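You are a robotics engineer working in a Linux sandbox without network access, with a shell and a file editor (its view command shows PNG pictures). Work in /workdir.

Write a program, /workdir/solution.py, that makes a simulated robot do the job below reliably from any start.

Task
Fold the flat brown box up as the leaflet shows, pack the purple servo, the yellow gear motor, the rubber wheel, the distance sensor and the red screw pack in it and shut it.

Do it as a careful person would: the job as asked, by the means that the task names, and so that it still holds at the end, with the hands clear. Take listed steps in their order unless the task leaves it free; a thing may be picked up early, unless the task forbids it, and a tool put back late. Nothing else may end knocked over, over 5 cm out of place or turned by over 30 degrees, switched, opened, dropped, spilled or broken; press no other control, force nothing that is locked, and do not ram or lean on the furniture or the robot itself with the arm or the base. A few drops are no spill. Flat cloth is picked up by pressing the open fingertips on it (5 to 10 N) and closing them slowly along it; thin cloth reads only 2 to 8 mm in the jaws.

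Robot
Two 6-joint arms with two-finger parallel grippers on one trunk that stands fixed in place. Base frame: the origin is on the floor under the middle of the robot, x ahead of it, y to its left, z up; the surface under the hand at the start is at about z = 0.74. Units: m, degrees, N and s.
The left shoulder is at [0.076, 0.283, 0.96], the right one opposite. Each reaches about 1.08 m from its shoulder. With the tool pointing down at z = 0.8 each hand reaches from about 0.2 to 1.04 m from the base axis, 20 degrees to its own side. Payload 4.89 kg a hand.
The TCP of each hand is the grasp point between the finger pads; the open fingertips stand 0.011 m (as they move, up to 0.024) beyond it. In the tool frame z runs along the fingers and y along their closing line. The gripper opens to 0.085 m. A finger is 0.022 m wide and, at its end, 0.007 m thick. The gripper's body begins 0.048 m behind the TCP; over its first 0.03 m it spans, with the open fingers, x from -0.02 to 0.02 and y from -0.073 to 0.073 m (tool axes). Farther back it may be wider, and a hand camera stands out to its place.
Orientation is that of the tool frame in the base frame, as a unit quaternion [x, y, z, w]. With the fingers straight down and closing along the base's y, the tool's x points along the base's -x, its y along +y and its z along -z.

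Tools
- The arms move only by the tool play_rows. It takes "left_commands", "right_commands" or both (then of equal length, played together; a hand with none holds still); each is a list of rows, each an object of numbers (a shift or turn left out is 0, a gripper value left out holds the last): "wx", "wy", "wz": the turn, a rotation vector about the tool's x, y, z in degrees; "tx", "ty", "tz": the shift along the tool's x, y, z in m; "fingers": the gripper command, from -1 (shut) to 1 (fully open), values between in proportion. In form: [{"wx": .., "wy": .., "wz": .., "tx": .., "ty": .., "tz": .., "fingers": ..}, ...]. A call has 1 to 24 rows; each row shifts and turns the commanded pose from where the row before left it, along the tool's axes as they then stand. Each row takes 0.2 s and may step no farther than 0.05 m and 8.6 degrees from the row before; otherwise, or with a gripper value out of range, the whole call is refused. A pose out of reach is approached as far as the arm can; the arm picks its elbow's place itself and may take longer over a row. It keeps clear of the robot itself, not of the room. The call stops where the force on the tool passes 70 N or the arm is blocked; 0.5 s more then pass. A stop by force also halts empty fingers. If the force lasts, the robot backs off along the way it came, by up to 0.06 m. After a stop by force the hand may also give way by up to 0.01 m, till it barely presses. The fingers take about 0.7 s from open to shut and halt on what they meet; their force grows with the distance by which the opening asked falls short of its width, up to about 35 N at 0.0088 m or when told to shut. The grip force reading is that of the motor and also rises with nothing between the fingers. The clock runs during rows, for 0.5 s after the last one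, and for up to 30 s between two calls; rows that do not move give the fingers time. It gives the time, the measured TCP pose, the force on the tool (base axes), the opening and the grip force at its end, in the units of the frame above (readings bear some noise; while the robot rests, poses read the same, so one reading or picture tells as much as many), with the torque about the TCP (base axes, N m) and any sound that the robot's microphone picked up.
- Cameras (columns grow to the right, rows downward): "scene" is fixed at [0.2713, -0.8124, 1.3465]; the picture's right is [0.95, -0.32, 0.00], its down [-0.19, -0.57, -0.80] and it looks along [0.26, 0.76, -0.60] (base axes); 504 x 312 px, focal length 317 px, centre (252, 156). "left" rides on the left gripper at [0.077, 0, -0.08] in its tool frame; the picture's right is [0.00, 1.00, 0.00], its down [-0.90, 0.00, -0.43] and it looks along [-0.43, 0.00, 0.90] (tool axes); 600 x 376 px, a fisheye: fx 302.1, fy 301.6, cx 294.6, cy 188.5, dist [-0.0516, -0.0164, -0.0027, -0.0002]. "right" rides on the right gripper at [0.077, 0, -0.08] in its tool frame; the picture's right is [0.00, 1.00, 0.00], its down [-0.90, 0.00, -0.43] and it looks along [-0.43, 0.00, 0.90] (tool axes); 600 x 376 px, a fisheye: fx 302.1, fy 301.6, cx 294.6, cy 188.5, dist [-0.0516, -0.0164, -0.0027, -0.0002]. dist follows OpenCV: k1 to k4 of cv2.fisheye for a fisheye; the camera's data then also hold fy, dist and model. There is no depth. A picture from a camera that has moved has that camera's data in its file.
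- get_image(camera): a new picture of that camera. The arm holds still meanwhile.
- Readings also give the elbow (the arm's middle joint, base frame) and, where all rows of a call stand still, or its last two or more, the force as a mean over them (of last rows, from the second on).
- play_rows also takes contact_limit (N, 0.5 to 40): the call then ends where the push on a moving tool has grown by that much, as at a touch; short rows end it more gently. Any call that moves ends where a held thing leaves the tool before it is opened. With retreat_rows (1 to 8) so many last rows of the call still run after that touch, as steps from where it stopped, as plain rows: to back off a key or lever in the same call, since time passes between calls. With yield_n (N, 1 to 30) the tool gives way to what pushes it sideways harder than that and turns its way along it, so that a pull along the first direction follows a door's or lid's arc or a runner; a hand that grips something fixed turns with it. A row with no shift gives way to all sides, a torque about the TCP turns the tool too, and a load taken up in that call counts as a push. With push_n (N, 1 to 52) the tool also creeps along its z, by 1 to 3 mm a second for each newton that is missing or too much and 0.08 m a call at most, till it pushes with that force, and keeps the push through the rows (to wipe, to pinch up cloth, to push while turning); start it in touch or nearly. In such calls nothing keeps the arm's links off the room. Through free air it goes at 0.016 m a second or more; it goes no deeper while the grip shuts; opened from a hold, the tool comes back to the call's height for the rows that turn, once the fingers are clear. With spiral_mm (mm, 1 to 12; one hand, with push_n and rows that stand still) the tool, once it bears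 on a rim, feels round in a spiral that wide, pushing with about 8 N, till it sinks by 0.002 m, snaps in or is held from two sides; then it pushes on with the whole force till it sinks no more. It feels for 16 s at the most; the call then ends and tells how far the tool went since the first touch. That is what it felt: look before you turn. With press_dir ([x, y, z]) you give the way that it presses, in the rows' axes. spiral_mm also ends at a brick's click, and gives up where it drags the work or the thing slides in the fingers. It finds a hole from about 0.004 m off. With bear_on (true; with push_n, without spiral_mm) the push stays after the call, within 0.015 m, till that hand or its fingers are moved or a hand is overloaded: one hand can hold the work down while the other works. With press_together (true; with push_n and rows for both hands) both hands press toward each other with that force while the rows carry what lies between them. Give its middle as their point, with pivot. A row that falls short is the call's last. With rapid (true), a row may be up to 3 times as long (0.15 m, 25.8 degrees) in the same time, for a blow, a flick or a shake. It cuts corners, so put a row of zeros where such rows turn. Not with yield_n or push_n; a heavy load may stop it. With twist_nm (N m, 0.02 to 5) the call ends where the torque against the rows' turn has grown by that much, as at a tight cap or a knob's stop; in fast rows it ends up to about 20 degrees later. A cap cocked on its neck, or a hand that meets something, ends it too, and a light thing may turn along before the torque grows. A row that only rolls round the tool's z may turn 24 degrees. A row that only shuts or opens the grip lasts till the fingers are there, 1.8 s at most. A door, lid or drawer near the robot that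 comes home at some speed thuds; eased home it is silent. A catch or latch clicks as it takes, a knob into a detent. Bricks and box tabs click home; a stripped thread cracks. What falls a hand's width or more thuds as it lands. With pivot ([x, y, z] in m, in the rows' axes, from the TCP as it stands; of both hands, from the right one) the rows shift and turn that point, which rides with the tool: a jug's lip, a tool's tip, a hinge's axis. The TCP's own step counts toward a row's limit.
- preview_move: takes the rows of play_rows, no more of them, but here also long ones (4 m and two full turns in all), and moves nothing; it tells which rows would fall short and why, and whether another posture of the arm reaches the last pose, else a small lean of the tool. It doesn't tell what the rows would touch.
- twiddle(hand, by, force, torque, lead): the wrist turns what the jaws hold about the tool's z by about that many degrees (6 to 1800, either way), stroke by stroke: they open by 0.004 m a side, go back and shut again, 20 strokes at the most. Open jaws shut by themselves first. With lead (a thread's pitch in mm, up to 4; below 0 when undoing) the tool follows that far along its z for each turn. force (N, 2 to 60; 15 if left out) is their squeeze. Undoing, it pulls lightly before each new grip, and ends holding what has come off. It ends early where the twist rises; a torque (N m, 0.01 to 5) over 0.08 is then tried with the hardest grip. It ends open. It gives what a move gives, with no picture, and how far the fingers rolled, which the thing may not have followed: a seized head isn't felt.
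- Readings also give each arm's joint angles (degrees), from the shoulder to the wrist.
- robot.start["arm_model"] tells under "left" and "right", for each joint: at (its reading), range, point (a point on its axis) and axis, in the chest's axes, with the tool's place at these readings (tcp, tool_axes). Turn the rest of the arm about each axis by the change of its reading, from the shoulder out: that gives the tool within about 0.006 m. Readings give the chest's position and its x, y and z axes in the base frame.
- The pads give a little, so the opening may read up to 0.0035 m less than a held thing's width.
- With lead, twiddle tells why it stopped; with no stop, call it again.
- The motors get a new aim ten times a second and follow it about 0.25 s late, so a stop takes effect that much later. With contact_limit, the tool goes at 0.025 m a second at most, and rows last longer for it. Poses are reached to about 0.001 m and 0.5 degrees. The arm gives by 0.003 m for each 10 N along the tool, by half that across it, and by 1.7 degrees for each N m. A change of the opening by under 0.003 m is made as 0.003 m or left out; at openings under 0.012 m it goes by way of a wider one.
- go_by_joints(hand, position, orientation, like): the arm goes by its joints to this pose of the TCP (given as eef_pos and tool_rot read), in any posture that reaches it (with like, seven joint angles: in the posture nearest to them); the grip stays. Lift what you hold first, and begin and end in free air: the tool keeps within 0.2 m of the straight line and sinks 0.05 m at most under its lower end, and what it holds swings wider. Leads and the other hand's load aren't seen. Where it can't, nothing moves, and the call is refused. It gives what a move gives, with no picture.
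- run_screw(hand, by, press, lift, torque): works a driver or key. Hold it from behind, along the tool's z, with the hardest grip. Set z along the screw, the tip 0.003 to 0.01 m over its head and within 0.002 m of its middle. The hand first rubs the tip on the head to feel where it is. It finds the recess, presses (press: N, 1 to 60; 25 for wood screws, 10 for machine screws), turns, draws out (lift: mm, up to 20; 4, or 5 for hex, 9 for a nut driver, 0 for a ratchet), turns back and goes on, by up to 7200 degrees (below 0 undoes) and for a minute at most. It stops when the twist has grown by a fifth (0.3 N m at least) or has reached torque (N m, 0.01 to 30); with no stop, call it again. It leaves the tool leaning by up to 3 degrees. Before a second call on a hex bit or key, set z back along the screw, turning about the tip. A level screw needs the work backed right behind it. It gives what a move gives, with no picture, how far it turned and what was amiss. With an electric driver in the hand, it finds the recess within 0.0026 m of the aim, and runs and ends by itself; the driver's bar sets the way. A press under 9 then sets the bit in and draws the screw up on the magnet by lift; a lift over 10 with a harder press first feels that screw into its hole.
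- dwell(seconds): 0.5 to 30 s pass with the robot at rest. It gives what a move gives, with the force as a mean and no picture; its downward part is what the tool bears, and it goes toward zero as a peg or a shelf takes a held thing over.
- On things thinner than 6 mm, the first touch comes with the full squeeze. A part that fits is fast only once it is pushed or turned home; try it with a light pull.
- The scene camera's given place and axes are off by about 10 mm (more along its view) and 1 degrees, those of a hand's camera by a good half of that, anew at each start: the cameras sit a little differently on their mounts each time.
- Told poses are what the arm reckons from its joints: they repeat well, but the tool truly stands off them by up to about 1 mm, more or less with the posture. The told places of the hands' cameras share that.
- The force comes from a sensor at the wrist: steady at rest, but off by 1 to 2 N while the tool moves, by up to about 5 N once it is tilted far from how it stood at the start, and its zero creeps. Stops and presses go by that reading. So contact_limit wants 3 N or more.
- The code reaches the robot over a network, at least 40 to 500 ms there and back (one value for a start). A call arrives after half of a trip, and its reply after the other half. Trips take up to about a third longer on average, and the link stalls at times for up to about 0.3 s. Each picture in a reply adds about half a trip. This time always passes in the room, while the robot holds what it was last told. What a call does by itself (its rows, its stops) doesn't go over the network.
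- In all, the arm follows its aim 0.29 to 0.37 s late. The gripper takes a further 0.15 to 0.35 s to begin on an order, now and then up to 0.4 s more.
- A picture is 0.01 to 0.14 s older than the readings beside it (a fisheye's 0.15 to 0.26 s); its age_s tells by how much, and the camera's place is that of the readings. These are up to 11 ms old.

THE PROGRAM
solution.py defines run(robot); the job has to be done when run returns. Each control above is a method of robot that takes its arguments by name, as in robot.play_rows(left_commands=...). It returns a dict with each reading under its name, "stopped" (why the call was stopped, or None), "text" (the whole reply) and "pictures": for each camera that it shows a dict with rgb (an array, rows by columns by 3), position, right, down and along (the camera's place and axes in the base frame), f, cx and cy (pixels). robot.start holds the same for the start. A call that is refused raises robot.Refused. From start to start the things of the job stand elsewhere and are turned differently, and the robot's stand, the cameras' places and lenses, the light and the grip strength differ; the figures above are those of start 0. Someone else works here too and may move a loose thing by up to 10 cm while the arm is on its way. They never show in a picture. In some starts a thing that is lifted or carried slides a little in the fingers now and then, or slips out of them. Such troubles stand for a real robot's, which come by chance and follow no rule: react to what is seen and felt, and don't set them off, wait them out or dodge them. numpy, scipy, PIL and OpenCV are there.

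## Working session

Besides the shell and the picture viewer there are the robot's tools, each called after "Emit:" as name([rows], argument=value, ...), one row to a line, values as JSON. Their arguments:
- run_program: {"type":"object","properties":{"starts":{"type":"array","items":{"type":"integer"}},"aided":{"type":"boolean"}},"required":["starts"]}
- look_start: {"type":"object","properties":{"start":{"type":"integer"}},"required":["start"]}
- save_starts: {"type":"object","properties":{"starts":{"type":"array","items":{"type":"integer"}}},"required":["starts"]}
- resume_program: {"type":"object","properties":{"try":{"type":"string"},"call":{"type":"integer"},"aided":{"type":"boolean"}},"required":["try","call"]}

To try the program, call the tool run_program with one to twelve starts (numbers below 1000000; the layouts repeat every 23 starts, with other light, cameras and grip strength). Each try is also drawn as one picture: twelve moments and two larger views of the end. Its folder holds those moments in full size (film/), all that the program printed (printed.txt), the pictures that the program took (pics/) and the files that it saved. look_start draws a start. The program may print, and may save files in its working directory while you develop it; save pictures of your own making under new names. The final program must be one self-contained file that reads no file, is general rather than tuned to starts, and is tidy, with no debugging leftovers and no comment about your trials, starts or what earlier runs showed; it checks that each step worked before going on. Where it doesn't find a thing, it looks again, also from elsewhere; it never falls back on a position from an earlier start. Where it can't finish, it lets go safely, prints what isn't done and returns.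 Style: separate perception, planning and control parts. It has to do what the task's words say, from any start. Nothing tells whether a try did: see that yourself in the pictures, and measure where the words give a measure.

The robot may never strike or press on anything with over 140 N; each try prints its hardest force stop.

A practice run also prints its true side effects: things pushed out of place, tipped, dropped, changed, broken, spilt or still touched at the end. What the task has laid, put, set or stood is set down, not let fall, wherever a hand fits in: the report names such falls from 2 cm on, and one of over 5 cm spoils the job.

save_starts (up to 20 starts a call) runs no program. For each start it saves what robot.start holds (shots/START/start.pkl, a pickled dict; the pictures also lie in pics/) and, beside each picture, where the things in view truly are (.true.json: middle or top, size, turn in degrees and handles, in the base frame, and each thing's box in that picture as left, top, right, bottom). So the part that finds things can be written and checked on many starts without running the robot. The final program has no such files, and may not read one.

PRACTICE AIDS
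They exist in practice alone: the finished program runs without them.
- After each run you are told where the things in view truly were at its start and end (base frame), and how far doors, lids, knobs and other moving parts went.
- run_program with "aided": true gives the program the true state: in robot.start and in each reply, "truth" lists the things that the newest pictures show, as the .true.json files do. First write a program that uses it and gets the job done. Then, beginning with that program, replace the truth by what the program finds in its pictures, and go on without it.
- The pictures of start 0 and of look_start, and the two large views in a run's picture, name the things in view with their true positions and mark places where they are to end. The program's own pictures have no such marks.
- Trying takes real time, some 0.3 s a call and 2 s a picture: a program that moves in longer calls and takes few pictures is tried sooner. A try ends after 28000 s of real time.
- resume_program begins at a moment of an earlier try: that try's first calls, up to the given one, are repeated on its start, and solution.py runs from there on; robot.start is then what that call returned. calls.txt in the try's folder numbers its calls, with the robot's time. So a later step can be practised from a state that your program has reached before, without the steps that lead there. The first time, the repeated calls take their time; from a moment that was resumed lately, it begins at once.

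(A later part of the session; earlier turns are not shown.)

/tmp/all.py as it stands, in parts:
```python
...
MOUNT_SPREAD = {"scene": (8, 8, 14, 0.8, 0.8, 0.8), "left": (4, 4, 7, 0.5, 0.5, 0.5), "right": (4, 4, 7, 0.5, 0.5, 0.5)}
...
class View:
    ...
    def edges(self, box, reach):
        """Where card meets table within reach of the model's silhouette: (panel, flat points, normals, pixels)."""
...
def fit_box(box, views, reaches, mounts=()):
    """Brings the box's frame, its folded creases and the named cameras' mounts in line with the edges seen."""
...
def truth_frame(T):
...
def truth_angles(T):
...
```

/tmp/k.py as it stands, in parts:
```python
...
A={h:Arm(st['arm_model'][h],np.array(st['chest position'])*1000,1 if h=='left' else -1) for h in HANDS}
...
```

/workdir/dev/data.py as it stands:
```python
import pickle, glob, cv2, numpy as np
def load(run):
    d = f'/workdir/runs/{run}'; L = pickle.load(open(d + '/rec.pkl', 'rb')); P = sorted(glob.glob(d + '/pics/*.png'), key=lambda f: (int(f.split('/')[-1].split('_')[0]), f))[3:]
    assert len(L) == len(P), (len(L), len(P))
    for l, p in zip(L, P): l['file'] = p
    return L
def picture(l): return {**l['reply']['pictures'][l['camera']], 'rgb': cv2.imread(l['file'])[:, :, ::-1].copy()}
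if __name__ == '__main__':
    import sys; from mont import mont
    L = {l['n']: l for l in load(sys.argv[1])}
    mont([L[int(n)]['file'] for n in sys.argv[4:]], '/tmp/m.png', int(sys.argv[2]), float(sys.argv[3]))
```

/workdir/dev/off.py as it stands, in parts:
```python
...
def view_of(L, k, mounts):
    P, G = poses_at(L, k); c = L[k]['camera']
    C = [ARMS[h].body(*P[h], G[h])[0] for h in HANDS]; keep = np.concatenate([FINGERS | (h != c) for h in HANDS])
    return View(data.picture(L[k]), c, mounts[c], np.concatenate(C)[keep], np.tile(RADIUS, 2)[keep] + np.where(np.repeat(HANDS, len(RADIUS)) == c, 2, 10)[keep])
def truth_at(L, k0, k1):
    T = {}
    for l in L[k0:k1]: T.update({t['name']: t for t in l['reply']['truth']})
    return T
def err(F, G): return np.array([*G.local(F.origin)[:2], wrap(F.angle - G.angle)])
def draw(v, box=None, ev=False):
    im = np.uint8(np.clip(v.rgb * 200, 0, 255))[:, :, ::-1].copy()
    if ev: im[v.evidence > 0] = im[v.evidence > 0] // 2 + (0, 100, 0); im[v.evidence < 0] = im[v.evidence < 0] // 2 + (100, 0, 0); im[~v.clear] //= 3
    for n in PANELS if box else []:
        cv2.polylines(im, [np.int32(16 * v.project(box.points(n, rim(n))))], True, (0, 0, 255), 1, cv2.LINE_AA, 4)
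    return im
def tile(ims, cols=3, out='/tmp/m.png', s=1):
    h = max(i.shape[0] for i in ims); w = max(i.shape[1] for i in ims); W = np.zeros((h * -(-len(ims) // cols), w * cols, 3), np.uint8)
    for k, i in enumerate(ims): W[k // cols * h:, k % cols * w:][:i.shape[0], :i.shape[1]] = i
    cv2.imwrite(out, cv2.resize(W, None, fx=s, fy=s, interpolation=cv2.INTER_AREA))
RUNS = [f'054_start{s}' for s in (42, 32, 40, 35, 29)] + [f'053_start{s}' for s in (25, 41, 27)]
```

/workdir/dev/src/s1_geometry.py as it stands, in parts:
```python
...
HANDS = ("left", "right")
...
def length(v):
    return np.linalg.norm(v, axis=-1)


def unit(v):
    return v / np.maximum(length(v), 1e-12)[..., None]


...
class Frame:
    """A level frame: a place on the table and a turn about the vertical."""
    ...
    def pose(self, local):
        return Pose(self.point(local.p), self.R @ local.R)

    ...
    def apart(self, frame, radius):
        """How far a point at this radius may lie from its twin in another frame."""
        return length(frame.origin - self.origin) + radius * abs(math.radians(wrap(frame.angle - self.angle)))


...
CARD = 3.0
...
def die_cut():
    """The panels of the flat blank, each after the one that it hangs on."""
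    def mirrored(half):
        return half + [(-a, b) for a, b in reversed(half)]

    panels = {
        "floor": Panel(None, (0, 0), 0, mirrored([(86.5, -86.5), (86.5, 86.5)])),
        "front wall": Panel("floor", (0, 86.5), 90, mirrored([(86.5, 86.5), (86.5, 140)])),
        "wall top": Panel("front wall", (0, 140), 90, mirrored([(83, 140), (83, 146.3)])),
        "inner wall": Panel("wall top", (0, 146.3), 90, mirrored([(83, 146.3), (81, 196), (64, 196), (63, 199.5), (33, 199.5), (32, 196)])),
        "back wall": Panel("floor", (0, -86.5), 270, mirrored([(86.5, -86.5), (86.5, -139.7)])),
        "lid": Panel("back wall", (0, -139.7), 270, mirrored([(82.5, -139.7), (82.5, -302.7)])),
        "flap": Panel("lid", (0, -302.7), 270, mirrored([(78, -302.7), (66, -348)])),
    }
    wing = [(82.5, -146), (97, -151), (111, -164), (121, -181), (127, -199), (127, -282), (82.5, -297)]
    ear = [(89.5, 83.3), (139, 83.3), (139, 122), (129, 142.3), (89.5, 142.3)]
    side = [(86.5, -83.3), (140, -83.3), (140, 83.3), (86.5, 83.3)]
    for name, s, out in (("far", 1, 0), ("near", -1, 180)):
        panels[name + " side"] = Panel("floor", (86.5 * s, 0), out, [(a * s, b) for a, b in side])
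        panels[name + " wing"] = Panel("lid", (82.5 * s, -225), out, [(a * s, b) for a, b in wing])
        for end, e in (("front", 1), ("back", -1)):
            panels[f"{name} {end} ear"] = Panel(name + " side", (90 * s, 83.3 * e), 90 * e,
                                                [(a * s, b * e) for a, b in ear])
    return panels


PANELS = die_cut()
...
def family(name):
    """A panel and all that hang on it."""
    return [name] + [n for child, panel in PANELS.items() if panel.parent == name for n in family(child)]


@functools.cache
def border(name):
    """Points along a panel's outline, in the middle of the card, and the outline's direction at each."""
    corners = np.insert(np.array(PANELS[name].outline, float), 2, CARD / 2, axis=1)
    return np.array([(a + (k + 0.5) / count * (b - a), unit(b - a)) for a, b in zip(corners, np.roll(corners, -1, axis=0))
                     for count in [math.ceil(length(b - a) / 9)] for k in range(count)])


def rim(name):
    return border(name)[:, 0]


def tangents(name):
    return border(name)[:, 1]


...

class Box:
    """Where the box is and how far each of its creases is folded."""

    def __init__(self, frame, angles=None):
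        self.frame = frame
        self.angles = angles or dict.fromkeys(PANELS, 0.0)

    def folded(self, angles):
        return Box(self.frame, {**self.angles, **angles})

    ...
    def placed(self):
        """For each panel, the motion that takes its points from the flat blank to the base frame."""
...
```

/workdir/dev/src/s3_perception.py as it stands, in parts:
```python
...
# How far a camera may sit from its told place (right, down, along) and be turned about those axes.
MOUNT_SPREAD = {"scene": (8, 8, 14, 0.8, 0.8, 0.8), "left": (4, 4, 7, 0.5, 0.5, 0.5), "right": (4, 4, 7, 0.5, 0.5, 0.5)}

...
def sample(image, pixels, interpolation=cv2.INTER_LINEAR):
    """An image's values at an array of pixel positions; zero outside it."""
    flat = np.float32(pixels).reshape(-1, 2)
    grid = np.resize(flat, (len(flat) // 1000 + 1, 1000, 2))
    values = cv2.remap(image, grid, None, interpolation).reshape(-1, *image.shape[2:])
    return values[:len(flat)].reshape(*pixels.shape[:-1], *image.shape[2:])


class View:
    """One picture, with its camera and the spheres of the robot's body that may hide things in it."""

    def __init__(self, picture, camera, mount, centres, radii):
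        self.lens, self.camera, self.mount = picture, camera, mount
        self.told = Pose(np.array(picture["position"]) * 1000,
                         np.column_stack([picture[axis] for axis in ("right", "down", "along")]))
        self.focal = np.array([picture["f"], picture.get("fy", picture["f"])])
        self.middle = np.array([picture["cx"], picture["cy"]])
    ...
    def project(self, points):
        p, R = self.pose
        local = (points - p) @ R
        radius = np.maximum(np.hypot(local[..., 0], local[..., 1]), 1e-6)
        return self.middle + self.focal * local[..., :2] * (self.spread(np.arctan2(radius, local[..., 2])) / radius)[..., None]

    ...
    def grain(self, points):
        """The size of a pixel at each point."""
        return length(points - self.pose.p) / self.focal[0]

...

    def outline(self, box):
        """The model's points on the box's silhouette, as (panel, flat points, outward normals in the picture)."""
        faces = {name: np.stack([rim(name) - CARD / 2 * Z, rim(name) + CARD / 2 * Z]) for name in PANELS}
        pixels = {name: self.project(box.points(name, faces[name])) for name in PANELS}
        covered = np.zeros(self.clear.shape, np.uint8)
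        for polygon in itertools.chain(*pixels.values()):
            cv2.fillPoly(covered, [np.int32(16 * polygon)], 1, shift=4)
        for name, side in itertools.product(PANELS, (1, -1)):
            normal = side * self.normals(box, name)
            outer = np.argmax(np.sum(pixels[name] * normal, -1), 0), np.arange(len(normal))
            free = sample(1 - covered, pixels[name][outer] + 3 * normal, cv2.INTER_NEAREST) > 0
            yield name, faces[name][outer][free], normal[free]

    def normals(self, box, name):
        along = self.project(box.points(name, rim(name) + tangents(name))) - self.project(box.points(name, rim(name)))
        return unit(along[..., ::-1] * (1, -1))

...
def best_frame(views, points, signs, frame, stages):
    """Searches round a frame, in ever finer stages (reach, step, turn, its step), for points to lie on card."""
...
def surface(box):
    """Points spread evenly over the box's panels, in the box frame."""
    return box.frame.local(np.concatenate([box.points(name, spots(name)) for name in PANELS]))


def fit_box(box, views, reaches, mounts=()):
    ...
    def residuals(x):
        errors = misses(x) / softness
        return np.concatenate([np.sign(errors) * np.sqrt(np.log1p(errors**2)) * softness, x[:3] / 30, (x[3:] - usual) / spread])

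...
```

```bash
cd /workdir/dev; python3 - <<'E'
s=open('/workdir/dev/src/s1_geometry.py').read()
s=s.replace("mirrored([(83, 146.3), (81, 196), (64, 196), (63, 199.5), (33, 199.5), (32, 196)]))","\n                            mirrored([(83.7, 146.3), (81, 197.3), (64.5, 197.3), (64, 200.3), (33, 200.3), (32, 197.3)]))").replace("90, \n","90,\n")
s=s.replace("[(83, 140), (83, 146.3)]","[(83.7, 140), (83.7, 146.3)]")
s=s.replace("[(82.5, -139.7), (82.5, -302.7)]","[(83.2, -139.7), (83.2, -304)]")
s=s.replace("wing = [(82.5, -146), (97, -151), (111, -164), (121, -181), (127, -199), (127, -282), (82.5, -297)]","wing = [(82.5, -146.6), (96.6, -151.5), (110, -165), (120.3, -181.4), (127.4, -198), (127.4, -279.6), (82.5, -297)]")
s=s.replace("ear = [(89.5, 83.3), (139, 83.3), (139, 122), (129, 142.3), (89.5, 142.3)]","ear = [(91, 83.3), (138, 83.3), (138, 122.5), (128, 143.1), (91, 143.1)]")
open('/workdir/dev/src/s1_geometry.py','w').write(s)
E
python3 t3.py; cat > t4.py <<'E'
from off import *
import off
for run in RUNS:
    L = data.load(run); out = []
    N = next((k for k in range(1, len(L)) if L[k]['camera'] == 'scene'), len(L)); G = truth_frame(truth_at(L, 0, N))
    for cam in HANDS:
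      o = []
      for sc in (.98, .99, 1, 1.01, 1.02):
        M = pickle.load(open(f'/tmp/cal_{run}.pkl', 'rb'))[0]
        V = [view_of(L, k, M) for k in range(N) if L[k]['camera'] == cam]
        for v in V: v.focal = v.focal * sc
        B, m = fit_box(Box(G), V, (10, 4, 3), MOUNT_SPREAD); o.append(np.mean(np.log1p(m ** 2)))
      out.append(np.array(o))
    print(run, *out)
E
python3 t4.py
```

```text
054_start42 [ 0.79 -0.45 -0.04] 2494 0.40 [  7.95   1.04 -15.04  -0.1    0.83  -0.51] [  2.74  -1.88 -13.9   -0.06  -0.14   0.37] [-0.77 -1.32 -8.34  0.09 -0.35  0.2 ]
054_start32 [-1.19 -0.39  0.14] 2574 0.32 [-2.55 -2.68  1.16  0.32 -0.15 -0.9 ] [ 4.42  5.79 11.76  0.04 -0.26 -0.44] [ 0.97 -0.41 -5.53 -0.79 -0.24  0.66]
054_start40 [ 1.44 -0.35 -0.27] 2303 0.37 [  2.84  -5.62 -13.59   0.23   0.09  -0.78] [-1.59  5.8   3.46 -0.5  -0.21 -0.06] [  5.4    1.29 -19.54   0.13   0.53  -0.11]
054_start35 [-0.01 -1.66 -0.4 ] 2293 0.35 [  6.4   10.17 -13.15   0.29   0.73   0.77] [ 3.16  0.21  1.6  -0.24 -0.09  0.21] [ 8.04 -0.55 -5.17 -0.8  -0.08  0.23]
054_start29 [ 0.4   0.19 -0.11] 2065 0.27 [-2.21  3.63 -0.04 -0.59 -0.08  0.44] [-0.94  1.32  1.84  0.12 -0.57  0.31] [-0.61 -2.19  4.86 -0.33 -0.37 -0.3 ]
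053_start25 [1.22 0.03 0.12] 1820 0.39 [ -2.12  -0.92 -16.95   0.53   0.43  -1.21] [ 2.63  1.1  -8.   -0.75  0.47 -0.06] [ 0.31 -4.94 -5.46 -0.27 -0.19 -0.24]
053_start41 [-0.67 -0.81 -0.32] 1579 0.28 [-11.59  10.55 -12.16  -0.36   0.65   1.08] [ 4.85  2.95 -8.42  0.34 -0.03  0.04] [-2.16 -2.22 -5.09  0.2  -0.18 -0.25]
053_start27 [-0.07  2.34 -0.03] 1682 0.30 [-6.17  1.65 -4.93 -0.96 -0.12 -0.04] [ 1.07 -2.21 -0.1   0.02 -0.23  0.05] [ 7.17  2.33  2.42  0.26 -0.49 -0.51]

back wall: (82,140)+1.6 (86,91)-0.1 (86,100)-0.0 (86,109)+0.1 (86,118)+0.0 (86,126)+0.1 (86,135)+0.1 
ear: (91,88)-0.5 (91,96)+0.2 (91,105)+0.3 (91,113)+0.4 (91,122)+0.0 (91,130)+0.2 (91,139)-0.3 (95,143)+0.3 (102,143)+0.3 (110,143)+0.3 (117,143)+0.3 (124,143)+0.2 (130,140)+0.0 (133,133)+0.1 (136,126)+0.2 (138,87)-0.2 (138,95)-0.2 (138,103)-0.2 (138,111)-0.1 (138,119)-0.1 
flap: (0,348)+0.0 (9,348)+0.1 (18,348)+0.1 (26,348)+0.1 (35,348)+0.0 (44,348)+0.1 (53,348)+0.1 (62,348)+0.1 (67,344)-0.3 (69,337)-0.2 (71,329)-0.2 (73,322)-0.2 (75,314)-0.2 (77,306)-0.0 
front wall: (82,140)+3.8 
inner wall: (4,197)+0.6 (12,197)+0.5 (20,197)+0.6 (28,197)+0.6 (37,200)+0.4 (45,200)+0.5 (52,200)+0.5 (60,200)+0.5 (64,199)+0.2 (69,197)+0.6 (77,197)+0.4 (81,193)-0.0 (82,176)+0.1 (82,185)+0.0 (83,151)+0.2 (83,159)+0.2 (83,168)+0.2 
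lid: (79,304)+0.1 (83,144)-0.3 (83,300)-0.1 
side: (91,83)+1.3 (140,0)-0.2 (140,9)-0.3 (140,18)-0.2 (140,26)-0.2 (140,35)-0.2 (140,44)-0.2 (140,53)-0.2 (140,61)-0.3 (140,70)-0.3 (140,79)-0.4 
wall top: (84,143)+0.2 
wing: (86,148)+0.1 (86,296)+0.1 (93,150)+0.0 (94,293)-0.1 (99,154)-0.1 (101,290)-0.0 (103,158)+0.2 (108,163)-0.2 (109,287)-0.1 (112,168)-0.2 (115,173)-0.3 (116,284)-0.2 (119,179)-0.3 (121,184)-0.3 (124,190)+0.1 (124,281)-0.2 (126,195)+0.3 (127,202)-0.3 (127,210)-0.1 (127,218)-0.1 (127,227)-0.1 (127,235)-0.1 (127,243)-0.1 (127,251)-0.0 (127,259)-0.0 (127,267)-0.1 (127,276)-0.1 054_start42 [0.48 0.32 0.29 0.5  0.75] [0.35 0.2  0.19 0.32 0.48]
054_start32 [0.43 0.24 0.16 0.37 0.62] [0.39 0.21 0.13 0.23 0.4 ]
054_start40 [0.43 0.28 0.26 0.4  0.62] [0.33 0.18 0.16 0.29 0.48]
054_start35 [0.54 0.34 0.29 0.46 0.72] [0.34 0.18 0.16 0.26 0.43]
054_start29 [0.42 0.2  0.12 0.3  0.57] [0.4  0.22 0.14 0.3  0.52]
053_start25 [0.34 0.24 0.24 0.35 0.5 ] [0.44 0.37 0.38 0.45 0.55]
053_start41 [0.28 0.16 0.2  0.35 0.53] [0.29 0.17 0.14 0.23 0.38]
053_start27 [0.43 0.24 0.19 0.35 0.39] [0.39 0.26 0.21 0.25 0.35]
```

```bash
cd /workdir/dev; python3 - <<'E'
s=open('/workdir/dev/src/s1_geometry.py').read()
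s=s.replace("(81, 197.3), (64.5, 197.3), (64, 200.3), (33, 200.3), (32, 197.3)","(81, 197.8), (64.5, 197.8), (64, 200.7), (33, 200.7), (32, 197.8)")
s=s.replace("(128, 143.1), (91, 143.1)","(128, 143.3), (91, 143.3)")
open('/workdir/dev/src/s1_geometry.py','w').write(s)
s=open('/workdir/dev/src/s3_perception.py').read()
s=s.replace('''{"scene": (8, 8, 14, 0.8, 0.8, 0.8), "left": (4, 4, 7, 0.5, 0.5, 0.5), "right": (4, 4, 7, 0.5, 0.5, 0.5)}''','''{"scene": (7, 7, 14, 0.7, 0.7, 0.7), **dict.fromkeys(HANDS, (4, 4, 8, 0.4, 0.4, 0.4))}''')
s=s.replace("np.sqrt(np.log1p(errors**2)) * softness,","np.sqrt(np.log1p(errors**2)) * softness * WEIGHT[0],")
s+='''

WEIGHT = [1.0]


def panel_score(view, box, name):
    """How well a panel's outline lies on edges and its inside on card, for each set of the box's angles."""
    pixels, ahead, inside = (view.project(box.points(name, rim(name) + by)) for by in
                             (0, tangents(name), 5 * unit(rim(name).mean(0) - rim(name))))
    x, y = np.moveaxis(unit(ahead - pixels), -1, 0)
    on_edge = np.sum(sample(view.ridges, pixels) * np.stack([y * y - x * x, -2 * x * y], -1), -1)
    on_table = np.minimum(sample(view.evidence, inside), 0)
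    return np.sum((on_edge + on_table) * np.minimum(length(ahead - pixels), 1), -1)


def fit_creases(box, views, names, likely):
    """Tries all angles of a crease, or of two in a row; angles near a likely box's have a head start."""
    step = len(names) * 1.5
    grid = np.array(list(itertools.product(*(np.arange(-60 if "ear" in name else 0, 125, step) for name in names))))
    trial = box.folded(dict(zip(names, grid.T)))
    score = np.max([lead / (1 + np.sum((grid - [guess.angles[name] for name in names])**2, 1) / 8**2)
                    for lead, guess in likely], 0)
    for name in family(names[0]):
        score = score + sum(panel_score(view, trial, name) for view in views)
    return box.folded(dict(zip(names, grid[np.argmax(score)])))


CREASES = [("far side",), ("near side",), ("front wall", "wall top"), ("inner wall",), ("back wall", "lid"), ("flap",),
           *((name,) for name in PANELS if name.endswith(("ear", "wing")))]


def track(box, views, expected):
    guess = box.folded(expected)
    likely = [(5, box), (6, guess)]
    points = surface(guess)
    score, frame = best_frame(views, points, np.ones(len(points)), box.frame, [(120, 20, 30, 10), (15, 5, 6, 2)])
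    stay = best_frame(views, points, np.ones(len(points)), box.frame, [(0, 1, 0, 1)])[0]
    moved = score - stay > 0.1 * score
    box = Box(frame if moved else box.frame, guess.angles)
    for reaches in ((16, 8, 4), (4, 3)):
        box, _ = fit_box(box, views, reaches)
        for names in CREASES:
            box = fit_creases(box, views, names, likely)
    box, misses = fit_box(box, views, (3,))
    return box, misses, (score, stay)
'''
open('/workdir/dev/src/s3_perception.py','w').write(s)
E
cat > t4.py <<'E'
from off import *
import off
for run in RUNS:
    L = data.load(run); out = []
    N = next((k for k in range(1, len(L)) if L[k]['camera'] == 'scene'), len(L)); G = truth_frame(truth_at(L, 0, N))
    for w in (1, .4, .2, .1):
        WEIGHT[0] = w
        M = {c: np.zeros(6) for c in MOUNT_SPREAD}
        V = [view_of(L, k, M) for k in range(N)]
        B, m = fit_box(Box(G), V, (30, 15, 8, 4, 3), MOUNT_SPREAD); out.append(err(B.frame, G))
        if w == .2: pickle.dump((M, B.frame.origin, B.frame.angle), open(f'/tmp/cal_{run}.pkl', 'wb'))
    print(run, *out)
E
python3 t4.py
cat > t5.py <<'E'
from off import *
def ab(n): return ''.join(w[0] for w in n.split()) + ('g' if n.endswith('wing') else '')
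def triples(L):
    return [k for k in range(1, len(L) - 2) if [l['camera'] for l in L[k:k + 3]] == ['scene', 'left', 'right'] and L[k + 2]['n'] - L[k]['n'] == 2]
if __name__ == '__main__':
  for run in [RUNS[int(i)] for i in sys.argv[1]]:
    L = data.load(run); M, o, a = pickle.load(open(f'/tmp/cal_{run}.pkl', 'rb')); B = Box(Frame(*o[:2], a)); A0 = dict(B.angles); rng = np.random.default_rng(0); print(run)
    for k in triples(L):
        V = [view_of(L, j, M) for j in range(k, k + 3)]; T = truth_at(L, k, k + 3); G = truth_frame(T); A = {**A0, **truth_angles(T)}
        exp = {n: A[n] + rng.normal(0, 4) for n in A if abs(A[n] - A0[n]) > 10 and A[n] > 0} if 'n' not in sys.argv[2:] else {}
        if G and B.frame.apart(G, 100) > 25 and 'm' not in sys.argv[2:]: B = Box(G.moved(3, -3, 1), B.angles)
        t0 = time.time(); B, m, sc = track(B, V, exp); A0 = A; t0 = time.time() - t0
        bad = ' '.join(f'{ab(n)}={B.angles[n]:.0f}/{A[n]:.0f}' for n in truth_angles(T) if abs(B.angles[n] - A[n]) > 4)
        e = err(B.frame, G) if G else np.zeros(3)
        if bad or np.abs(e * (1, 1, 2.5)).max() > 2: print(L[k]['n'], ' '.join(f'{x:.1f}' for x in e), len(m), f'{np.median(abs(m)):.1f} {sc[0]:.0f}/{sc[1]:.0f}', bad)
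    print(f'{t0:.1f}s')
E
python3 t5.py 0
```

```text
054_start42 [ 0.8  -0.55 -0.04] [ 0.78 -0.53 -0.03] [ 0.76 -0.48 -0.01] [ 0.75 -0.37  0.04]
054_start32 [-1.22 -0.42  0.13] [-1.2  -0.44  0.12] [-1.26 -0.56  0.1 ] [-1.53 -0.65  0.13]
054_start40 [ 1.46 -0.3  -0.27] [ 1.46 -0.29 -0.27] [ 1.38 -0.31 -0.26] [ 0.45 -0.89 -0.27]
054_start35 [-0.06 -1.81 -0.4 ] [-0.05 -1.81 -0.4 ] [ 0.08 -1.84 -0.4 ] [ 0.35 -2.01 -0.38]
054_start29 [-0.03  0.29 -0.11] [ 0.04  0.26 -0.11] [ 0.2   0.28 -0.11] [-0.12  0.79 -0.1 ]
053_start25 [ 1.22 -0.21  0.11] [ 1.18 -0.16  0.1 ] [ 1.11 -0.05  0.07] [1.09 0.2  0.02]
053_start41 [-0.58 -1.   -0.32] [-0.56 -0.98 -0.31] [-0.59 -1.09 -0.31] [-0.49 -1.37 -0.35]
053_start27 [-0.07  2.3  -0.02] [-0.01  2.23 -0.02] [ 0.15  2.05 -0.02] [ 0.64  1.85 -0.03]
054_start42
61 0.5 -1.8 -0.2 373 0.6 409/409 fw=120/0 wt=96/-0 iw=88/-0
70 0.4 -1.7 -0.3 325 0.5 428/409 fw=120/0 wt=96/-0 iw=90/-0
76 -0.8 -0.9 -0.1 373 0.6 423/421 fw=116/0 wt=87/-0 iw=90/-0
100 -0.3 -0.6 0.1 370 0.7 408/399 fw=117/0 wt=84/-0 iw=92/-0
105 0.6 -0.7 -0.3 311 0.8 452/446 wt=94/-0
118 0.4 -1.0 -0.2 354 0.7 456/456 wt=94/-0 iw=88/-0
123 0.5 -0.7 -0.0 326 0.6 441/441 wt=94/-0
136 -0.0 -0.4 0.3 350 0.7 460/460 fw=84/0 wt=106/-0 iw=89/-0
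141 2.1 -0.2 -0.4 405 0.7 409/401 nfe=79/74 fw=90/0 wt=99/-0
154 1.2 0.6 -0.4 403 0.5 403/393 fw=49/0
159 2.1 -0.6 -0.6 347 1.0 416/406 fw=81/0 wt=99/-0 iw=87/-0 nwg=10/0
173 0.3 -1.3 0.1 298 0.8 440/433 fw=77/0 nwg=8/0 wt=99/-0
178 -0.5 -1.5 0.0 189 0.6 293/284 iw=87/-0 wt=99/-0 fw=75/0
202 0.2 -1.3 -0.2 240 0.5 298/294 iw=14/6 wt=55/62
207 0.3 -1.1 -0.1 258 0.5 318/318 iw=15/6 wt=55/62
225 -0.0 -1.0 -0.4 226 0.6 334/333 iw=14/5 wt=43/50
231 -0.3 -0.2 0.1 272 0.6 450/450 iw=14/5 wt=43/50
268 -0.4 -0.8 0.3 269 0.5 396/391 iw=81/52 wt=120/56
292 -1.5 1.5 0.2 421 0.8 392/373 wt=67/80 nbe=52/57
298 0.7 0.6 -0.2 425 0.5 418/418 wt=61/80 iw=106/99 ffe=83/90 nfe=83/90
311 0.6 -0.0 -0.2 397 0.6 417/410 wt=59/80 iw=108/99 nfe=82/90 ffe=82/90
316 1.6 0.4 -0.3 329 0.9 390/382 wt=57/80 iw=106/99 nfe=84/90 ffe=84/90
329 1.0 0.5 -0.2 313 0.7 372/367 wt=57/80 iw=106/99 nwg=-7/0
352 0.8 -0.1 -0.2 278 0.6 269/266 fbe=92/88
358 2.5 0.6 -0.4 582 0.6 424/413 wt=57/80 iw=113/99
367 -1.8 0.9 0.6 512 0.5 403/387 wt=59/81 iw=115/98
373 2.8 -0.4 -0.3 306 0.9 339/324 fwg=99/91
378 2.1 -0.7 -0.2 396 0.8 380/371 fwg=99/91 fs=94/89
396 1.7 0.6 -0.3 387 0.7 360/353 fwg=98/90
401 0.1 0.5 0.0 212 0.4 129/120 wt=58/81 iw=117/98
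419 0.1 0.9 -0.0 188 0.4 124/115 wt=56/82 iw=117/98
425 1.2 0.7 -0.3 690 0.6 510/504 wt=46/82 iw=118/98 fw=99/90
439 0.7 0.9 -0.2 712 0.7 501/493 f=104/51 wt=45/82 iw=118/98 fw=99/90 bw=89/-0 l=90/17
445 -0.8 4.8 -0.1 586 0.6 584/559 f=117/51 wt=47/82 iw=120/98 fw=101/90 nbe=83/88 bw=86/-0 l=93/17
460 0.4 0.1 0.1 363 0.4 466/423 f=45/50 wt=36/82 iw=119/98 fw=99/90 nfe=96/90
540 0.3 0.4 -0.0 333 0.5 437/434 f=45/50 wt=100/82 fw=99/90 iw=10/98 fwg=95/90
551 -1.8 -0.6 0.2 306 0.9 311/311 l=91/59 wt=111/82 fwg=96/90 fw=97/90 fbe=84/90 nwg=65/89 nbe=84/90
562 -3.3 -0.8 -0.1 568 0.7 427/361 wt=121/82 f=55/90 fbe=84/90 fwg=72/90 nwg=77/89 ns=94/89 iw=18/97
1.7s
```

```bash
cd /workdir/dev; python3 - <<'E'
s=open('/workdir/dev/src/s1_geometry.py').read()
old=s[s.index('@functools.cache\ndef spots'):s.index('class Box:')]
new='''@functools.cache
def spots(name, spacing):
    """Points spread evenly over a panel."""
    polygon = np.float32(PANELS[name].outline)
    low, high = polygon.min(0), polygon.max(0)
    axes = [a + (np.arange(n) + 0.5) / n * (b - a) for a, b, n in zip(low, high, np.round((high - low) / spacing))]
    return np.array([(a, b, CARD / 2) for a, b in itertools.product(*axes)
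                     if cv2.pointPolygonTest(polygon, (a, b), False) > 0]).reshape(-1, 3)


'''
s=s.replace(old,new)
open('/workdir/dev/src/s1_geometry.py','w').write(s)
s=open('/workdir/dev/src/s3_perception.py').read()
s=s.replace("spots(name)) for name","spots(name, 25)) for name")
old=s[s.index('    def outline(self, box):'):s.index('    def normals(')]
new='''    def drawing(self, box, names):
        """Where the named panels would cover the picture (1), and where their edges would run (2)."""
        canvas = np.zeros(self.clear.shape, np.uint8)
        polygons = [np.int32(16 * self.project(box.points(name, face))) for name in names for face in faces(name)]
        for polygon in polygons:
            cv2.fillPoly(canvas, [polygon], 1, shift=4)
        return canvas, cv2.polylines(0 * canvas, polygons, True, 1, 4, shift=4)

    def outline(self, box):
        """The model's points on the box's silhouette, as (panel, flat points, outward normals in the picture)."""
        uncovered = 1 - self.drawing(box, PANELS)[0]
        for name, side in itertools.product(PANELS, (1, -1)):
            pixels, normal = self.project(box.points(name, faces(name))), side * self.normals(box, name)
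            outer = np.argmax(np.sum(pixels * normal, -1), 0), np.arange(len(normal))
            free = sample(uncovered, pixels[outer] + 3 * normal, cv2.INTER_NEAREST) > 0
            yield name, faces(name)[outer][free], normal[free]

'''
s=s.replace(old,new)
s=s.replace("class View:",'''def faces(name):
    return np.stack([rim(name) - CARD / 2 * Z, rim(name) + CARD / 2 * Z])


class View:''')
s=s[:s.index('WEIGHT = [1.0]')]+'''WEIGHT = [0.3]


def crease_scores(view, box, trial, moving):
    """For each trial, how well the moving panels explain card and edges that the other panels do not."""
    covered, lines = view.drawing(box, [name for name in PANELS if name not in moving])
    evidence, ridges = view.evidence * (1 - covered), view.ridges * (1 - lines)[..., None]
    score = 0
    for name in moving:
        pixels, ahead = (view.project(trial.points(name, rim(name) + by)) for by in (0, tangents(name)))
        x, y = np.moveaxis(unit(ahead - pixels), -1, 0)
        on_edge = np.sum(sample(ridges, pixels) * np.stack([y * y - x * x, -2 * x * y], -1), -1)
        points = trial.points(name, spots(name, 11))
        facing = np.abs(np.sum(unit(points - view.pose.p) * trial.placed[name].R[:, None, :, 2], -1))
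        area = 11**2 * facing / view.grain(points)**2
        score += np.sum(on_edge * np.minimum(length(ahead - pixels), 1), -1)
        score += np.sum(sample(evidence, view.project(points)) * area, -1) / 150
    return score


def fit_creases(box, views, names, likely):
    """Tries all angles of a crease, or of two in a row; angles near a likely box's have a head start."""
    grid = np.array(list(itertools.product(*(np.arange(-60 if "ear" in name else 0, 115, 1.5 * len(names)) for name in names))))
    score = np.max([lead / (1 + np.sum((grid - [guess.angles[name] for name in names])**2, 1) / 8**2)
                    for lead, guess in likely], 0)
    score += sum(crease_scores(view, box, box.folded(dict(zip(names, grid.T))), family(names[0])) for view in views)
    return box.folded(dict(zip(names, grid[np.argmax(score)])))


CREASES = [("far side",), ("near side",), ("front wall", "wall top"), ("inner wall",), ("back wall", "lid"), ("flap",),
           *((name,) for name in PANELS if name.endswith(("ear", "wing")))]


def track(box, views, expected, scan):
    guess = box.folded(expected)
    likely = [(5, box), (6, guess)]
    loose = {name for parent in scan for name in family(parent)}
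    points = surface(guess)
    score, frame = best_frame(views, points, np.ones(len(points)), box.frame, [(120, 20, 30, 10), (15, 5, 6, 2)])
    stay = best_frame(views, points, np.ones(len(points)), box.frame, [(0, 1, 0, 1)])[0]
    moved = score - stay > 0.2 * score
    box = Box(frame if moved else box.frame, guess.angles)
    for reaches in ((16, 8, 4), (4, 3)):
        box = Box(fit_box(box, views, reaches)[0].frame, box.angles)
        for names in CREASES:
            if loose & set(names):
                box = fit_creases(box, views, names, likely)
    fitted, misses = fit_box(box, views, (3,))
    track.lsq = fitted
    return Box(fitted.frame, box.angles), misses, (score, stay)
'''
open('/workdir/dev/src/s3_perception.py','w').write(s)
E
cat > t5.py <<'E'
from off import *
def ab(n): return ''.join(w[0] for w in n.split()) + ('g' if n.endswith('wing') else '')
def triples(L):
    return [k for k in range(1, len(L) - 2) if [l['camera'] for l in L[k:k + 3]] == ['scene', 'left', 'right'] and L[k + 2]['n'] - L[k]['n'] == 2]
def steps(run, noexp=False):
    L = data.load(run); M, o, a = pickle.load(open(f'/tmp/cal_{run}.pkl', 'rb')); A0 = dict.fromkeys(PANELS, 0.); rng = np.random.default_rng(0)
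    for k in triples(L):
        V = [view_of(L, j, M) for j in range(k, k + 3)]; T = truth_at(L, k, k + 3); G = truth_frame(T); A = {**A0, **truth_angles(T)}
        ch = [n for n in A if abs(A[n] - A0[n]) > 8]
        yield L[k]['n'], V, G, A, ch, ({} if noexp else {n: A[n] + rng.normal(0, 4) for n in ch if A[n] > 0}), Frame(*o[:2], a)
        A0 = A
if __name__ == '__main__':
  for run in [RUNS[int(i)] for i in sys.argv[1]]:
    B = None; print(run); E = []
    for n, V, G, A, ch, exp, F0 in steps(run, 'n' in sys.argv[2:]):
        B = B or Box(F0)
        if G and B.frame.apart(G, 100) > 25 and 'm' not in sys.argv[2:]: B = Box(G.moved(3, -3, 1), B.angles)
        locked = A['inner wall'] > 90
        if locked:
            B = B.folded({k: 90. for k in PANELS if k.endswith(("side", "front ear", "front wall", "wall top", "inner wall"))})
            ch = [c for c in ch if 'back' in c or c in family('lid')]; exp = {k: v for k, v in exp.items() if k in ch}
        t0 = time.time(); B, m, sc = track(B, V, exp, ch); t0 = time.time() - t0
        bad = ' '.join(f'{ab(k)}={B.angles[k]:.0f}({track.lsq.angles[k]:.0f})/{A[k]:.0f}' for k in ch if abs(B.angles[k] - A[k]) > 2.5)
        e = err(B.frame, G) if G else np.zeros(3); E.append(e)
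        if bad or np.abs(e * (1, 1, 2.5)).max() > 2.5: print(n, ' '.join(f'{x:.1f}' for x in e), len(m), f'{np.median(abs(m)):.1f} {sc[0]:.0f}/{sc[1]:.0f}', bad)
    print('mean', np.mean(E, 0), 'sd', np.std(E, 0))
E
python3 t5.py 012 > /tmp/a.txt & python3 t5.py 34 > /tmp/b.txt; wait; cat /tmp/a.txt /tmp/b.txt
```

```text
054_start42
173 1.2 -1.2 -0.1 338 1.0 454/448 nbe=60(60)/57
202 0.9 -2.1 -0.3 222 0.9 305/305 fw=3(3)/8 wt=75(75)/62
225 1.0 -1.7 -0.4 218 0.7 337/337 wt=54(54)/50
268 0.8 -0.9 -0.0 248 0.6 436/436 iw=60(59)/52
373 2.6 -0.6 -0.5 352 0.7 357/345 
419 0.0 0.9 -0.0 188 0.4 140/140 f=48(50)/51
439 1.3 0.6 -0.1 619 0.9 496/496 l=12(12)/17
551 -0.2 -0.5 -0.2 271 0.7 304/292 bw=48(51)/90
562 -0.7 -0.6 -0.1 490 0.9 310/243 l=93(92)/90
mean [ 0.68 -0.46 -0.12] sd [0.75 0.95 0.2 ]
054_start32
81 -1.2 -1.0 -0.0 529 0.5 544/540 fs=78(80)/82
99 -0.6 0.1 0.0 456 0.6 451/451 ffe=78(78)/74
122 0.2 3.9 0.1 448 0.9 453/453 
184 -0.3 0.2 -0.6 355 0.7 301/301 wt=72(71)/65
207 -1.9 -0.8 -0.0 254 0.5 316/316 fw=42(44)/48 wt=63(59)/52
358 5.0 3.3 -0.0 163 0.6 159/158 
376 4.6 3.8 0.1 158 0.5 161/152 f=46(47)/50
381 -1.6 3.1 0.1 451 1.1 436/430 
395 -3.0 3.4 -0.0 430 1.0 428/416 l=15(15)/19
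400 -3.4 0.5 0.2 437 0.8 405/387 
415 -7.3 107.8 1.9 100 0.6 328/195 l=12(12)/29
419 -3.0 -3.6 0.0 314 0.5 361/299 bw=39(38)/35
434 -1.1 -3.6 -0.1 194 0.6 349/305 
508 1.4 5.9 -0.6 370 0.9 496/456 
519 -1.2 3.3 0.2 238 0.5 275/268 bw=84(85)/90 l=63(63)/58
530 -0.9 4.1 -0.1 275 0.6 331/315 bw=72(73)/80
544 1.7 6.5 -0.4 375 0.6 516/504 
555 -1.5 4.0 0.1 217 0.4 266/261 bw=78(81)/87
566 -0.4 3.3 0.1 363 0.8 317/310 l=96(95)/90 f=46(46)/90
mean [-0.76  3.12 -0.04] sd [ 1.85 16.12  0.38]
054_start40
169 1.5 -0.9 0.0 399 0.5 355/351 ffe=-26(-27)/-29
192 0.0 -2.6 -0.5 382 0.9 432/432 
205 -1.5 -2.7 -0.2 386 1.1 451/451 
271 1.1 -0.9 -0.1 351 0.4 415/410 wt=69(68)/66
294 2.6 -0.5 -0.4 264 0.7 306/306 
300 2.9 0.1 -0.2 316 0.6 460/460 
324 4.6 -0.2 -0.8 348 0.7 428/428 
343 1.8 -1.7 -0.3 434 0.7 435/435 fbe=86(86)/89
408 3.5 -1.8 -0.6 465 1.3 445/425 
432 3.0 -1.9 -0.3 438 0.9 447/441 
456 2.6 -3.0 -0.7 275 0.7 159/159 f=56(56)/52
461 3.0 -2.1 -0.9 616 0.8 482/482 
475 3.1 -1.5 -0.7 536 0.8 475/464 l=12(13)/17
480 3.2 -3.9 -0.7 589 0.8 482/482 
495 4.4 -3.7 -0.5 374 0.7 342/284 
499 3.7 -4.3 -0.5 534 0.8 515/505 
514 4.2 -4.9 -0.7 373 0.7 473/443 
589 4.4 -4.4 -0.6 414 0.5 461/417 
600 3.2 -3.5 -0.2 199 0.5 241/236 l=9(9)/59
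611 2.6 -4.8 -0.0 327 0.6 400/364 l=72(74)/91
mean [ 2.17 -1.67 -0.4 ] sd [1.36 1.4  0.26]
054_start35
140 0.6 -2.6 -0.2 311 0.5 337/337 
154 0.5 -3.7 -0.3 291 0.4 409/409 nbe=56(55)/52
183 0.2 -1.3 -0.1 339 0.4 370/352 wt=69(68)/64
206 1.0 -3.0 0.0 310 0.4 339/339 fw=42(45)/47 wt=48(47)/52
212 0.7 -3.1 0.0 386 0.5 507/507 
244 0.5 -2.9 0.1 351 0.3 519/514 fw=33(36)/39
410 -1.8 -1.7 0.6 477 0.7 469/436 l=12(12)/17
523 0.4 0.1 0.2 137 0.5 335/333 bw=66(66)/90 l=39(39)/60
534 0.8 0.1 -0.1 377 0.6 358/327 l=96(93)/90 f=86(86)/91
mean [ 0.33 -1.2  -0.13] sd [0.59 1.01 0.2 ]
054_start29
124 -3.6 0.8 1.3 349 0.9 475/468 
160 -4.2 0.6 0.8 298 0.7 425/423 
178 -4.3 0.8 1.2 225 0.8 383/383 wt=6(6)/20
202 -0.7 0.5 -0.1 348 1.0 377/370 wt=69(68)/66
207 -4.5 1.7 1.2 250 0.7 372/368 
225 -5.7 0.6 1.4 234 0.7 392/387 
343 -2.9 1.4 1.1 177 1.4 232/226 
361 -3.8 2.8 1.3 197 1.6 228/228 
381 -0.6 1.9 0.8 414 1.1 518/509 l=12(12)/18
402 1.4 101.4 -0.2 70 1.1 389/291 l=54(55)/29
407 0.8 2.1 -0.3 264 0.7 391/390 bw=39(40)/36
506 1.1 2.5 -0.2 161 0.4 352/343 
517 -3.0 0.8 0.0 113 0.5 366/350 bw=42(42)/90 l=63(63)/58
528 1.7 8.5 -0.2 306 1.0 331/261 l=102(100)/90 f=50(50)/91
mean [-0.51  3.61  0.25] sd [ 2.05 15.92  0.5 ]
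```

```bash
cd /workdir/dev; cat > t6.py <<'E'
from t5 import *
ims = []
for spec in sys.argv[1:]:
    r, n0 = map(int, spec.split(':'))
    for n, V, G, A, ch, exp, F0 in steps(RUNS[r]):
        if n == n0:
            B0 = Box(G, A); B, m = fit_box(B0, V, (8, 4, 3))
            print(spec, err(B.frame, G), {ab(k): f'{B.angles[k]:.0f}/{A[k]:.0f}' for k in A if abs(A[k]) > 1})
            for v in V:
                im = draw(v, B0); im[~v.clear] //= 2
                for name, flat, nn, px in v.edges(B0, 6):
                    for p in px: cv2.circle(im, np.int32(16 * p), 20, (0, 255, 0), -1, cv2.LINE_AA, 4)
                ims.append(im)
            for v in V: print('   ', v.camera, err(fit_box(B0, [v], (8, 4, 3))[0].frame, G))
tile(ims)
E
python3 t6.py 4:207 1:358 2:480
```

```text
4:207 [-4.25  1.65  1.08] {'fw': '7/7', 'wt': '66/66', 'iw': '2/2', 'fs': '78/82', 'ffe': '74/74', 'fbe': '54/54', 'ns': '79/83', 'nfe': '75/74', 'nbe': '55/54'}
    scene [-4.46  1.17  1.3 ]
    left [2.39 0.74 0.04]
    right [-1.02 -0.22 -0.07]
1:358 [ 5.74  0.83 -1.39] {'fw': '88/90', 'wt': '85/85', 'iw': '94/94', 'fs': '90/89', 'fwg': '92/90', 'ffe': '89/90', 'fbe': '89/89', 'ns': '90/89', 'nwg': '87/87', 'nfe': '90/90', 'nbe': '88/88'}
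    scene [ 0.35  5.96 -0.22]
    left [ 5.53  3.57 -0.05]
    right [-1.38  0.26 -0.03]
2:480 [ 3.13 -4.09 -0.68] {'fw': '90/90', 'wt': '82/82', 'iw': '97/97', 'l': '17/17', 'f': '53/53', 'fs': '91/89', 'fwg': '91/90', 'ffe': '90/90', 'fbe': '89/89', 'ns': '90/90', 'nwg': '91/88', 'nfe': '90/90', 'nbe': '89/89'}
    scene [ 3.79 -5.81 -0.82]
    left [ 0.51 -4.81 -0.25]
    right [ 1.92 -1.99  0.15]
```

View /tmp/m.png

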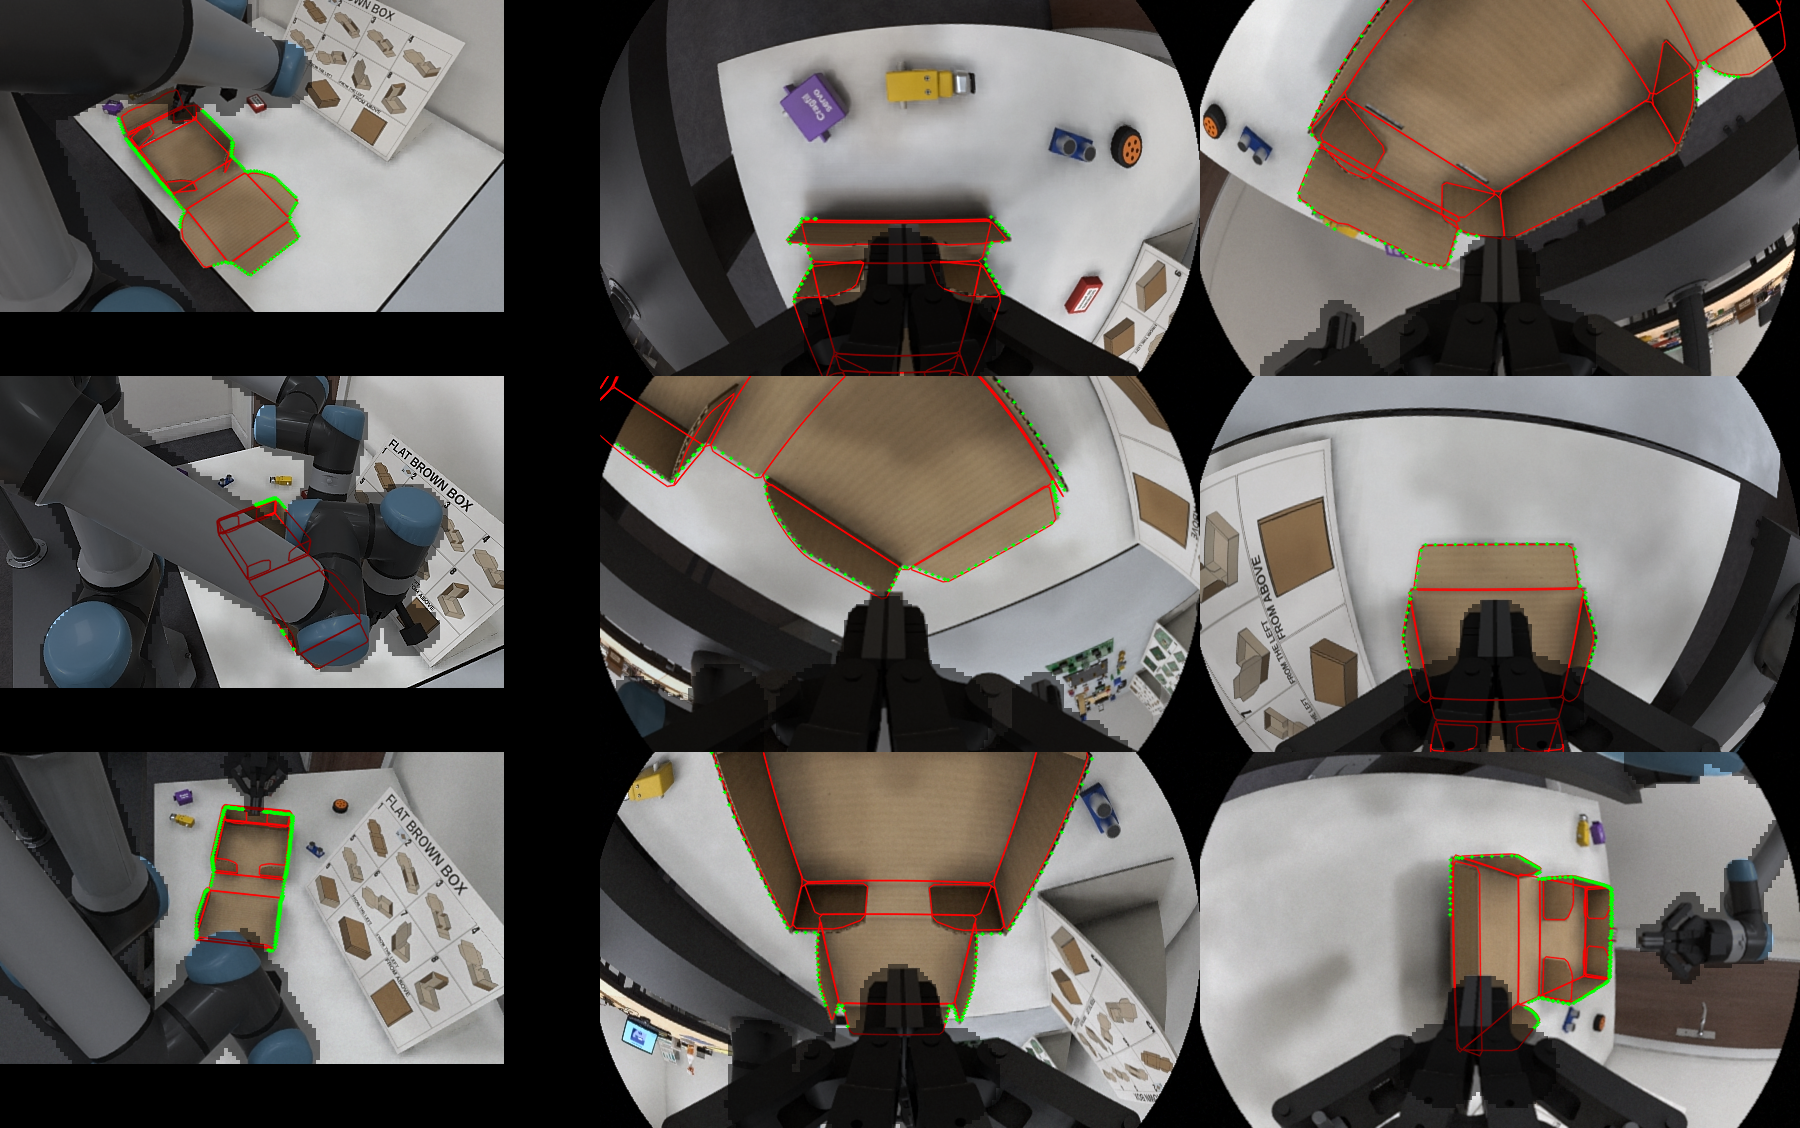

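```bash
cd /workdir/dev; cat > t7.py <<'E'
from t5 import *
for r in map(int, sys.argv[1]):
    S = [(V, Box(G, A)) for n, V, G, A, ch, exp, F0 in steps(RUNS[r]) if G and A['back wall'] < 3 and A['lid'] < 3]
    L = data.load(RUNS[r]); M = {v.camera: v.mount for v in S[0][0]}; N = next(k for k in range(1, len(L)) if L[k]['camera'] == 'scene')
    S.append(([view_of(L, k, M) for k in range(N)], Box(truth_frame(truth_at(L, 0, N)))))
    print(RUNS[r])
    for c in M:
        m0 = M[c].copy()
        for reach in (10, 5, 4):
            D = []
            for V, B in S:
                for v in V:
                    if v.camera == c:
                        e = [(B.points(n, f), nn, px) for n, f, nn, px in v.edges(B, reach)]
                        if e: D.append((v, *map(np.concatenate, zip(*e))))
            def res(x):
                M[c][:] = x
                return np.concatenate([np.sum((v.project(P) - px) * nn, 1) / np.hypot(.6, .6 / v.grain(P)) for v, P, nn, px in D])
            x = least_squares(res, M[c].copy(), loss='cauchy').x; res(x)
        print(' ', c, m0, '->', x, f'{np.median(abs(res(x))):.2f}')
    E = []
    for V, B in S[:-1]: E.append(err(fit_box(B, V, (8, 4, 3))[0].frame, B.frame))
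    print('  mean', np.mean(E, 0), 'sd', np.std(E, 0), 'max', np.abs(E).max(0))
E
python3 t7.py 012 > /tmp/a.txt & python3 t7.py 34 > /tmp/b.txt; wait; cat /tmp/a.txt /tmp/b.txt
```

```text
054_start42
  scene [ 6.39  2.08 -3.63 -0.32  0.89 -0.34] -> [  1.75 -17.21 -17.52  -1.08   1.22  -0.68] 0.26
  left [  2.65  -1.26 -13.76   0.04  -0.11   0.34] -> [  2.4   -0.81 -13.17   0.14  -0.1    0.36] 0.59
  right [-1.06 -1.38 -8.26  0.07 -0.3   0.18] -> [ 0.99 -0.52 -8.09  0.16 -0.45  0.  ] 0.69
  mean [ 0.42 -0.07 -0.05] sd [0.57 0.55 0.17] max [1.93 1.4  0.48]
054_start32
  scene [-0.34 -2.41  3.06  0.36 -0.14 -0.21] -> [-7.93 -9.83  3.98 -0.11  0.26 -0.87] 0.27
  left [ 3.59  4.59 11.2  -0.14 -0.2  -0.39] -> [ 2.06  7.84 13.89 -0.06 -0.21 -0.17] 0.82
  right [ 0.75  0.66 -5.4  -0.63 -0.23  0.68] -> [-0.86  1.43 -4.44 -0.6  -0.11  0.82] 0.65
  mean [ 0.23 -0.1  -0.07] sd [0.74 0.42 0.21] max [2.25 1.36 0.7 ]
054_start40
  scene [ 1.65 -1.52 -3.5   0.29  0.11 -0.19] -> [ -3.03  -7.45 -16.8    0.21   0.36  -1.18] 0.33
  left [-1.04  5.96  3.32 -0.44 -0.2  -0.1 ] -> [-1.13  5.57  2.65 -0.05 -0.1  -0.32] 0.65
  right [  5.23   1.12 -19.55   0.11   0.55  -0.1 ] -> [  8.15   2.12 -19.31   0.3    0.37  -0.31] 0.87
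  mean [ 0.51 -0.06 -0.08] sd [0.57 0.37 0.17] max [1.74 0.87 0.48]
054_start35
  scene [  3.99   1.84 -12.7   -0.17   0.83   0.49] -> [  6.44   8.34 -15.44   0.18   0.62   0.64] 0.36
  left [ 2.97  0.8   1.63 -0.16 -0.06  0.19] -> [2.94 2.98 1.74 0.16 0.   0.09] 0.61
  right [ 7.16  1.03 -4.57 -0.59  0.01  0.25] -> [ 6.42  0.69 -4.78 -0.78  0.15  0.11] 0.86
  mean [ 0.25 -0.57 -0.07] sd [0.47 0.58 0.15] max [1.58 1.67 0.37]
054_start29
  scene [-1.5   3.29 -4.22 -0.5  -0.2   0.07] -> [-10.21   3.05  10.83  -0.85   0.56   0.61] 0.26
  left [-0.92  0.9   1.4   0.09 -0.53  0.31] -> [-3.54  3.38  2.58  0.34 -0.36  0.42] 0.64
  right [-0.94 -1.32  5.04 -0.17 -0.33 -0.27] -> [-2.12 -1.93  5.54 -0.21 -0.19 -0.3 ] 0.56
  mean [ 0.19 -0.03 -0.06] sd [0.42 0.28 0.12] max [1.3  0.76 0.38]
```

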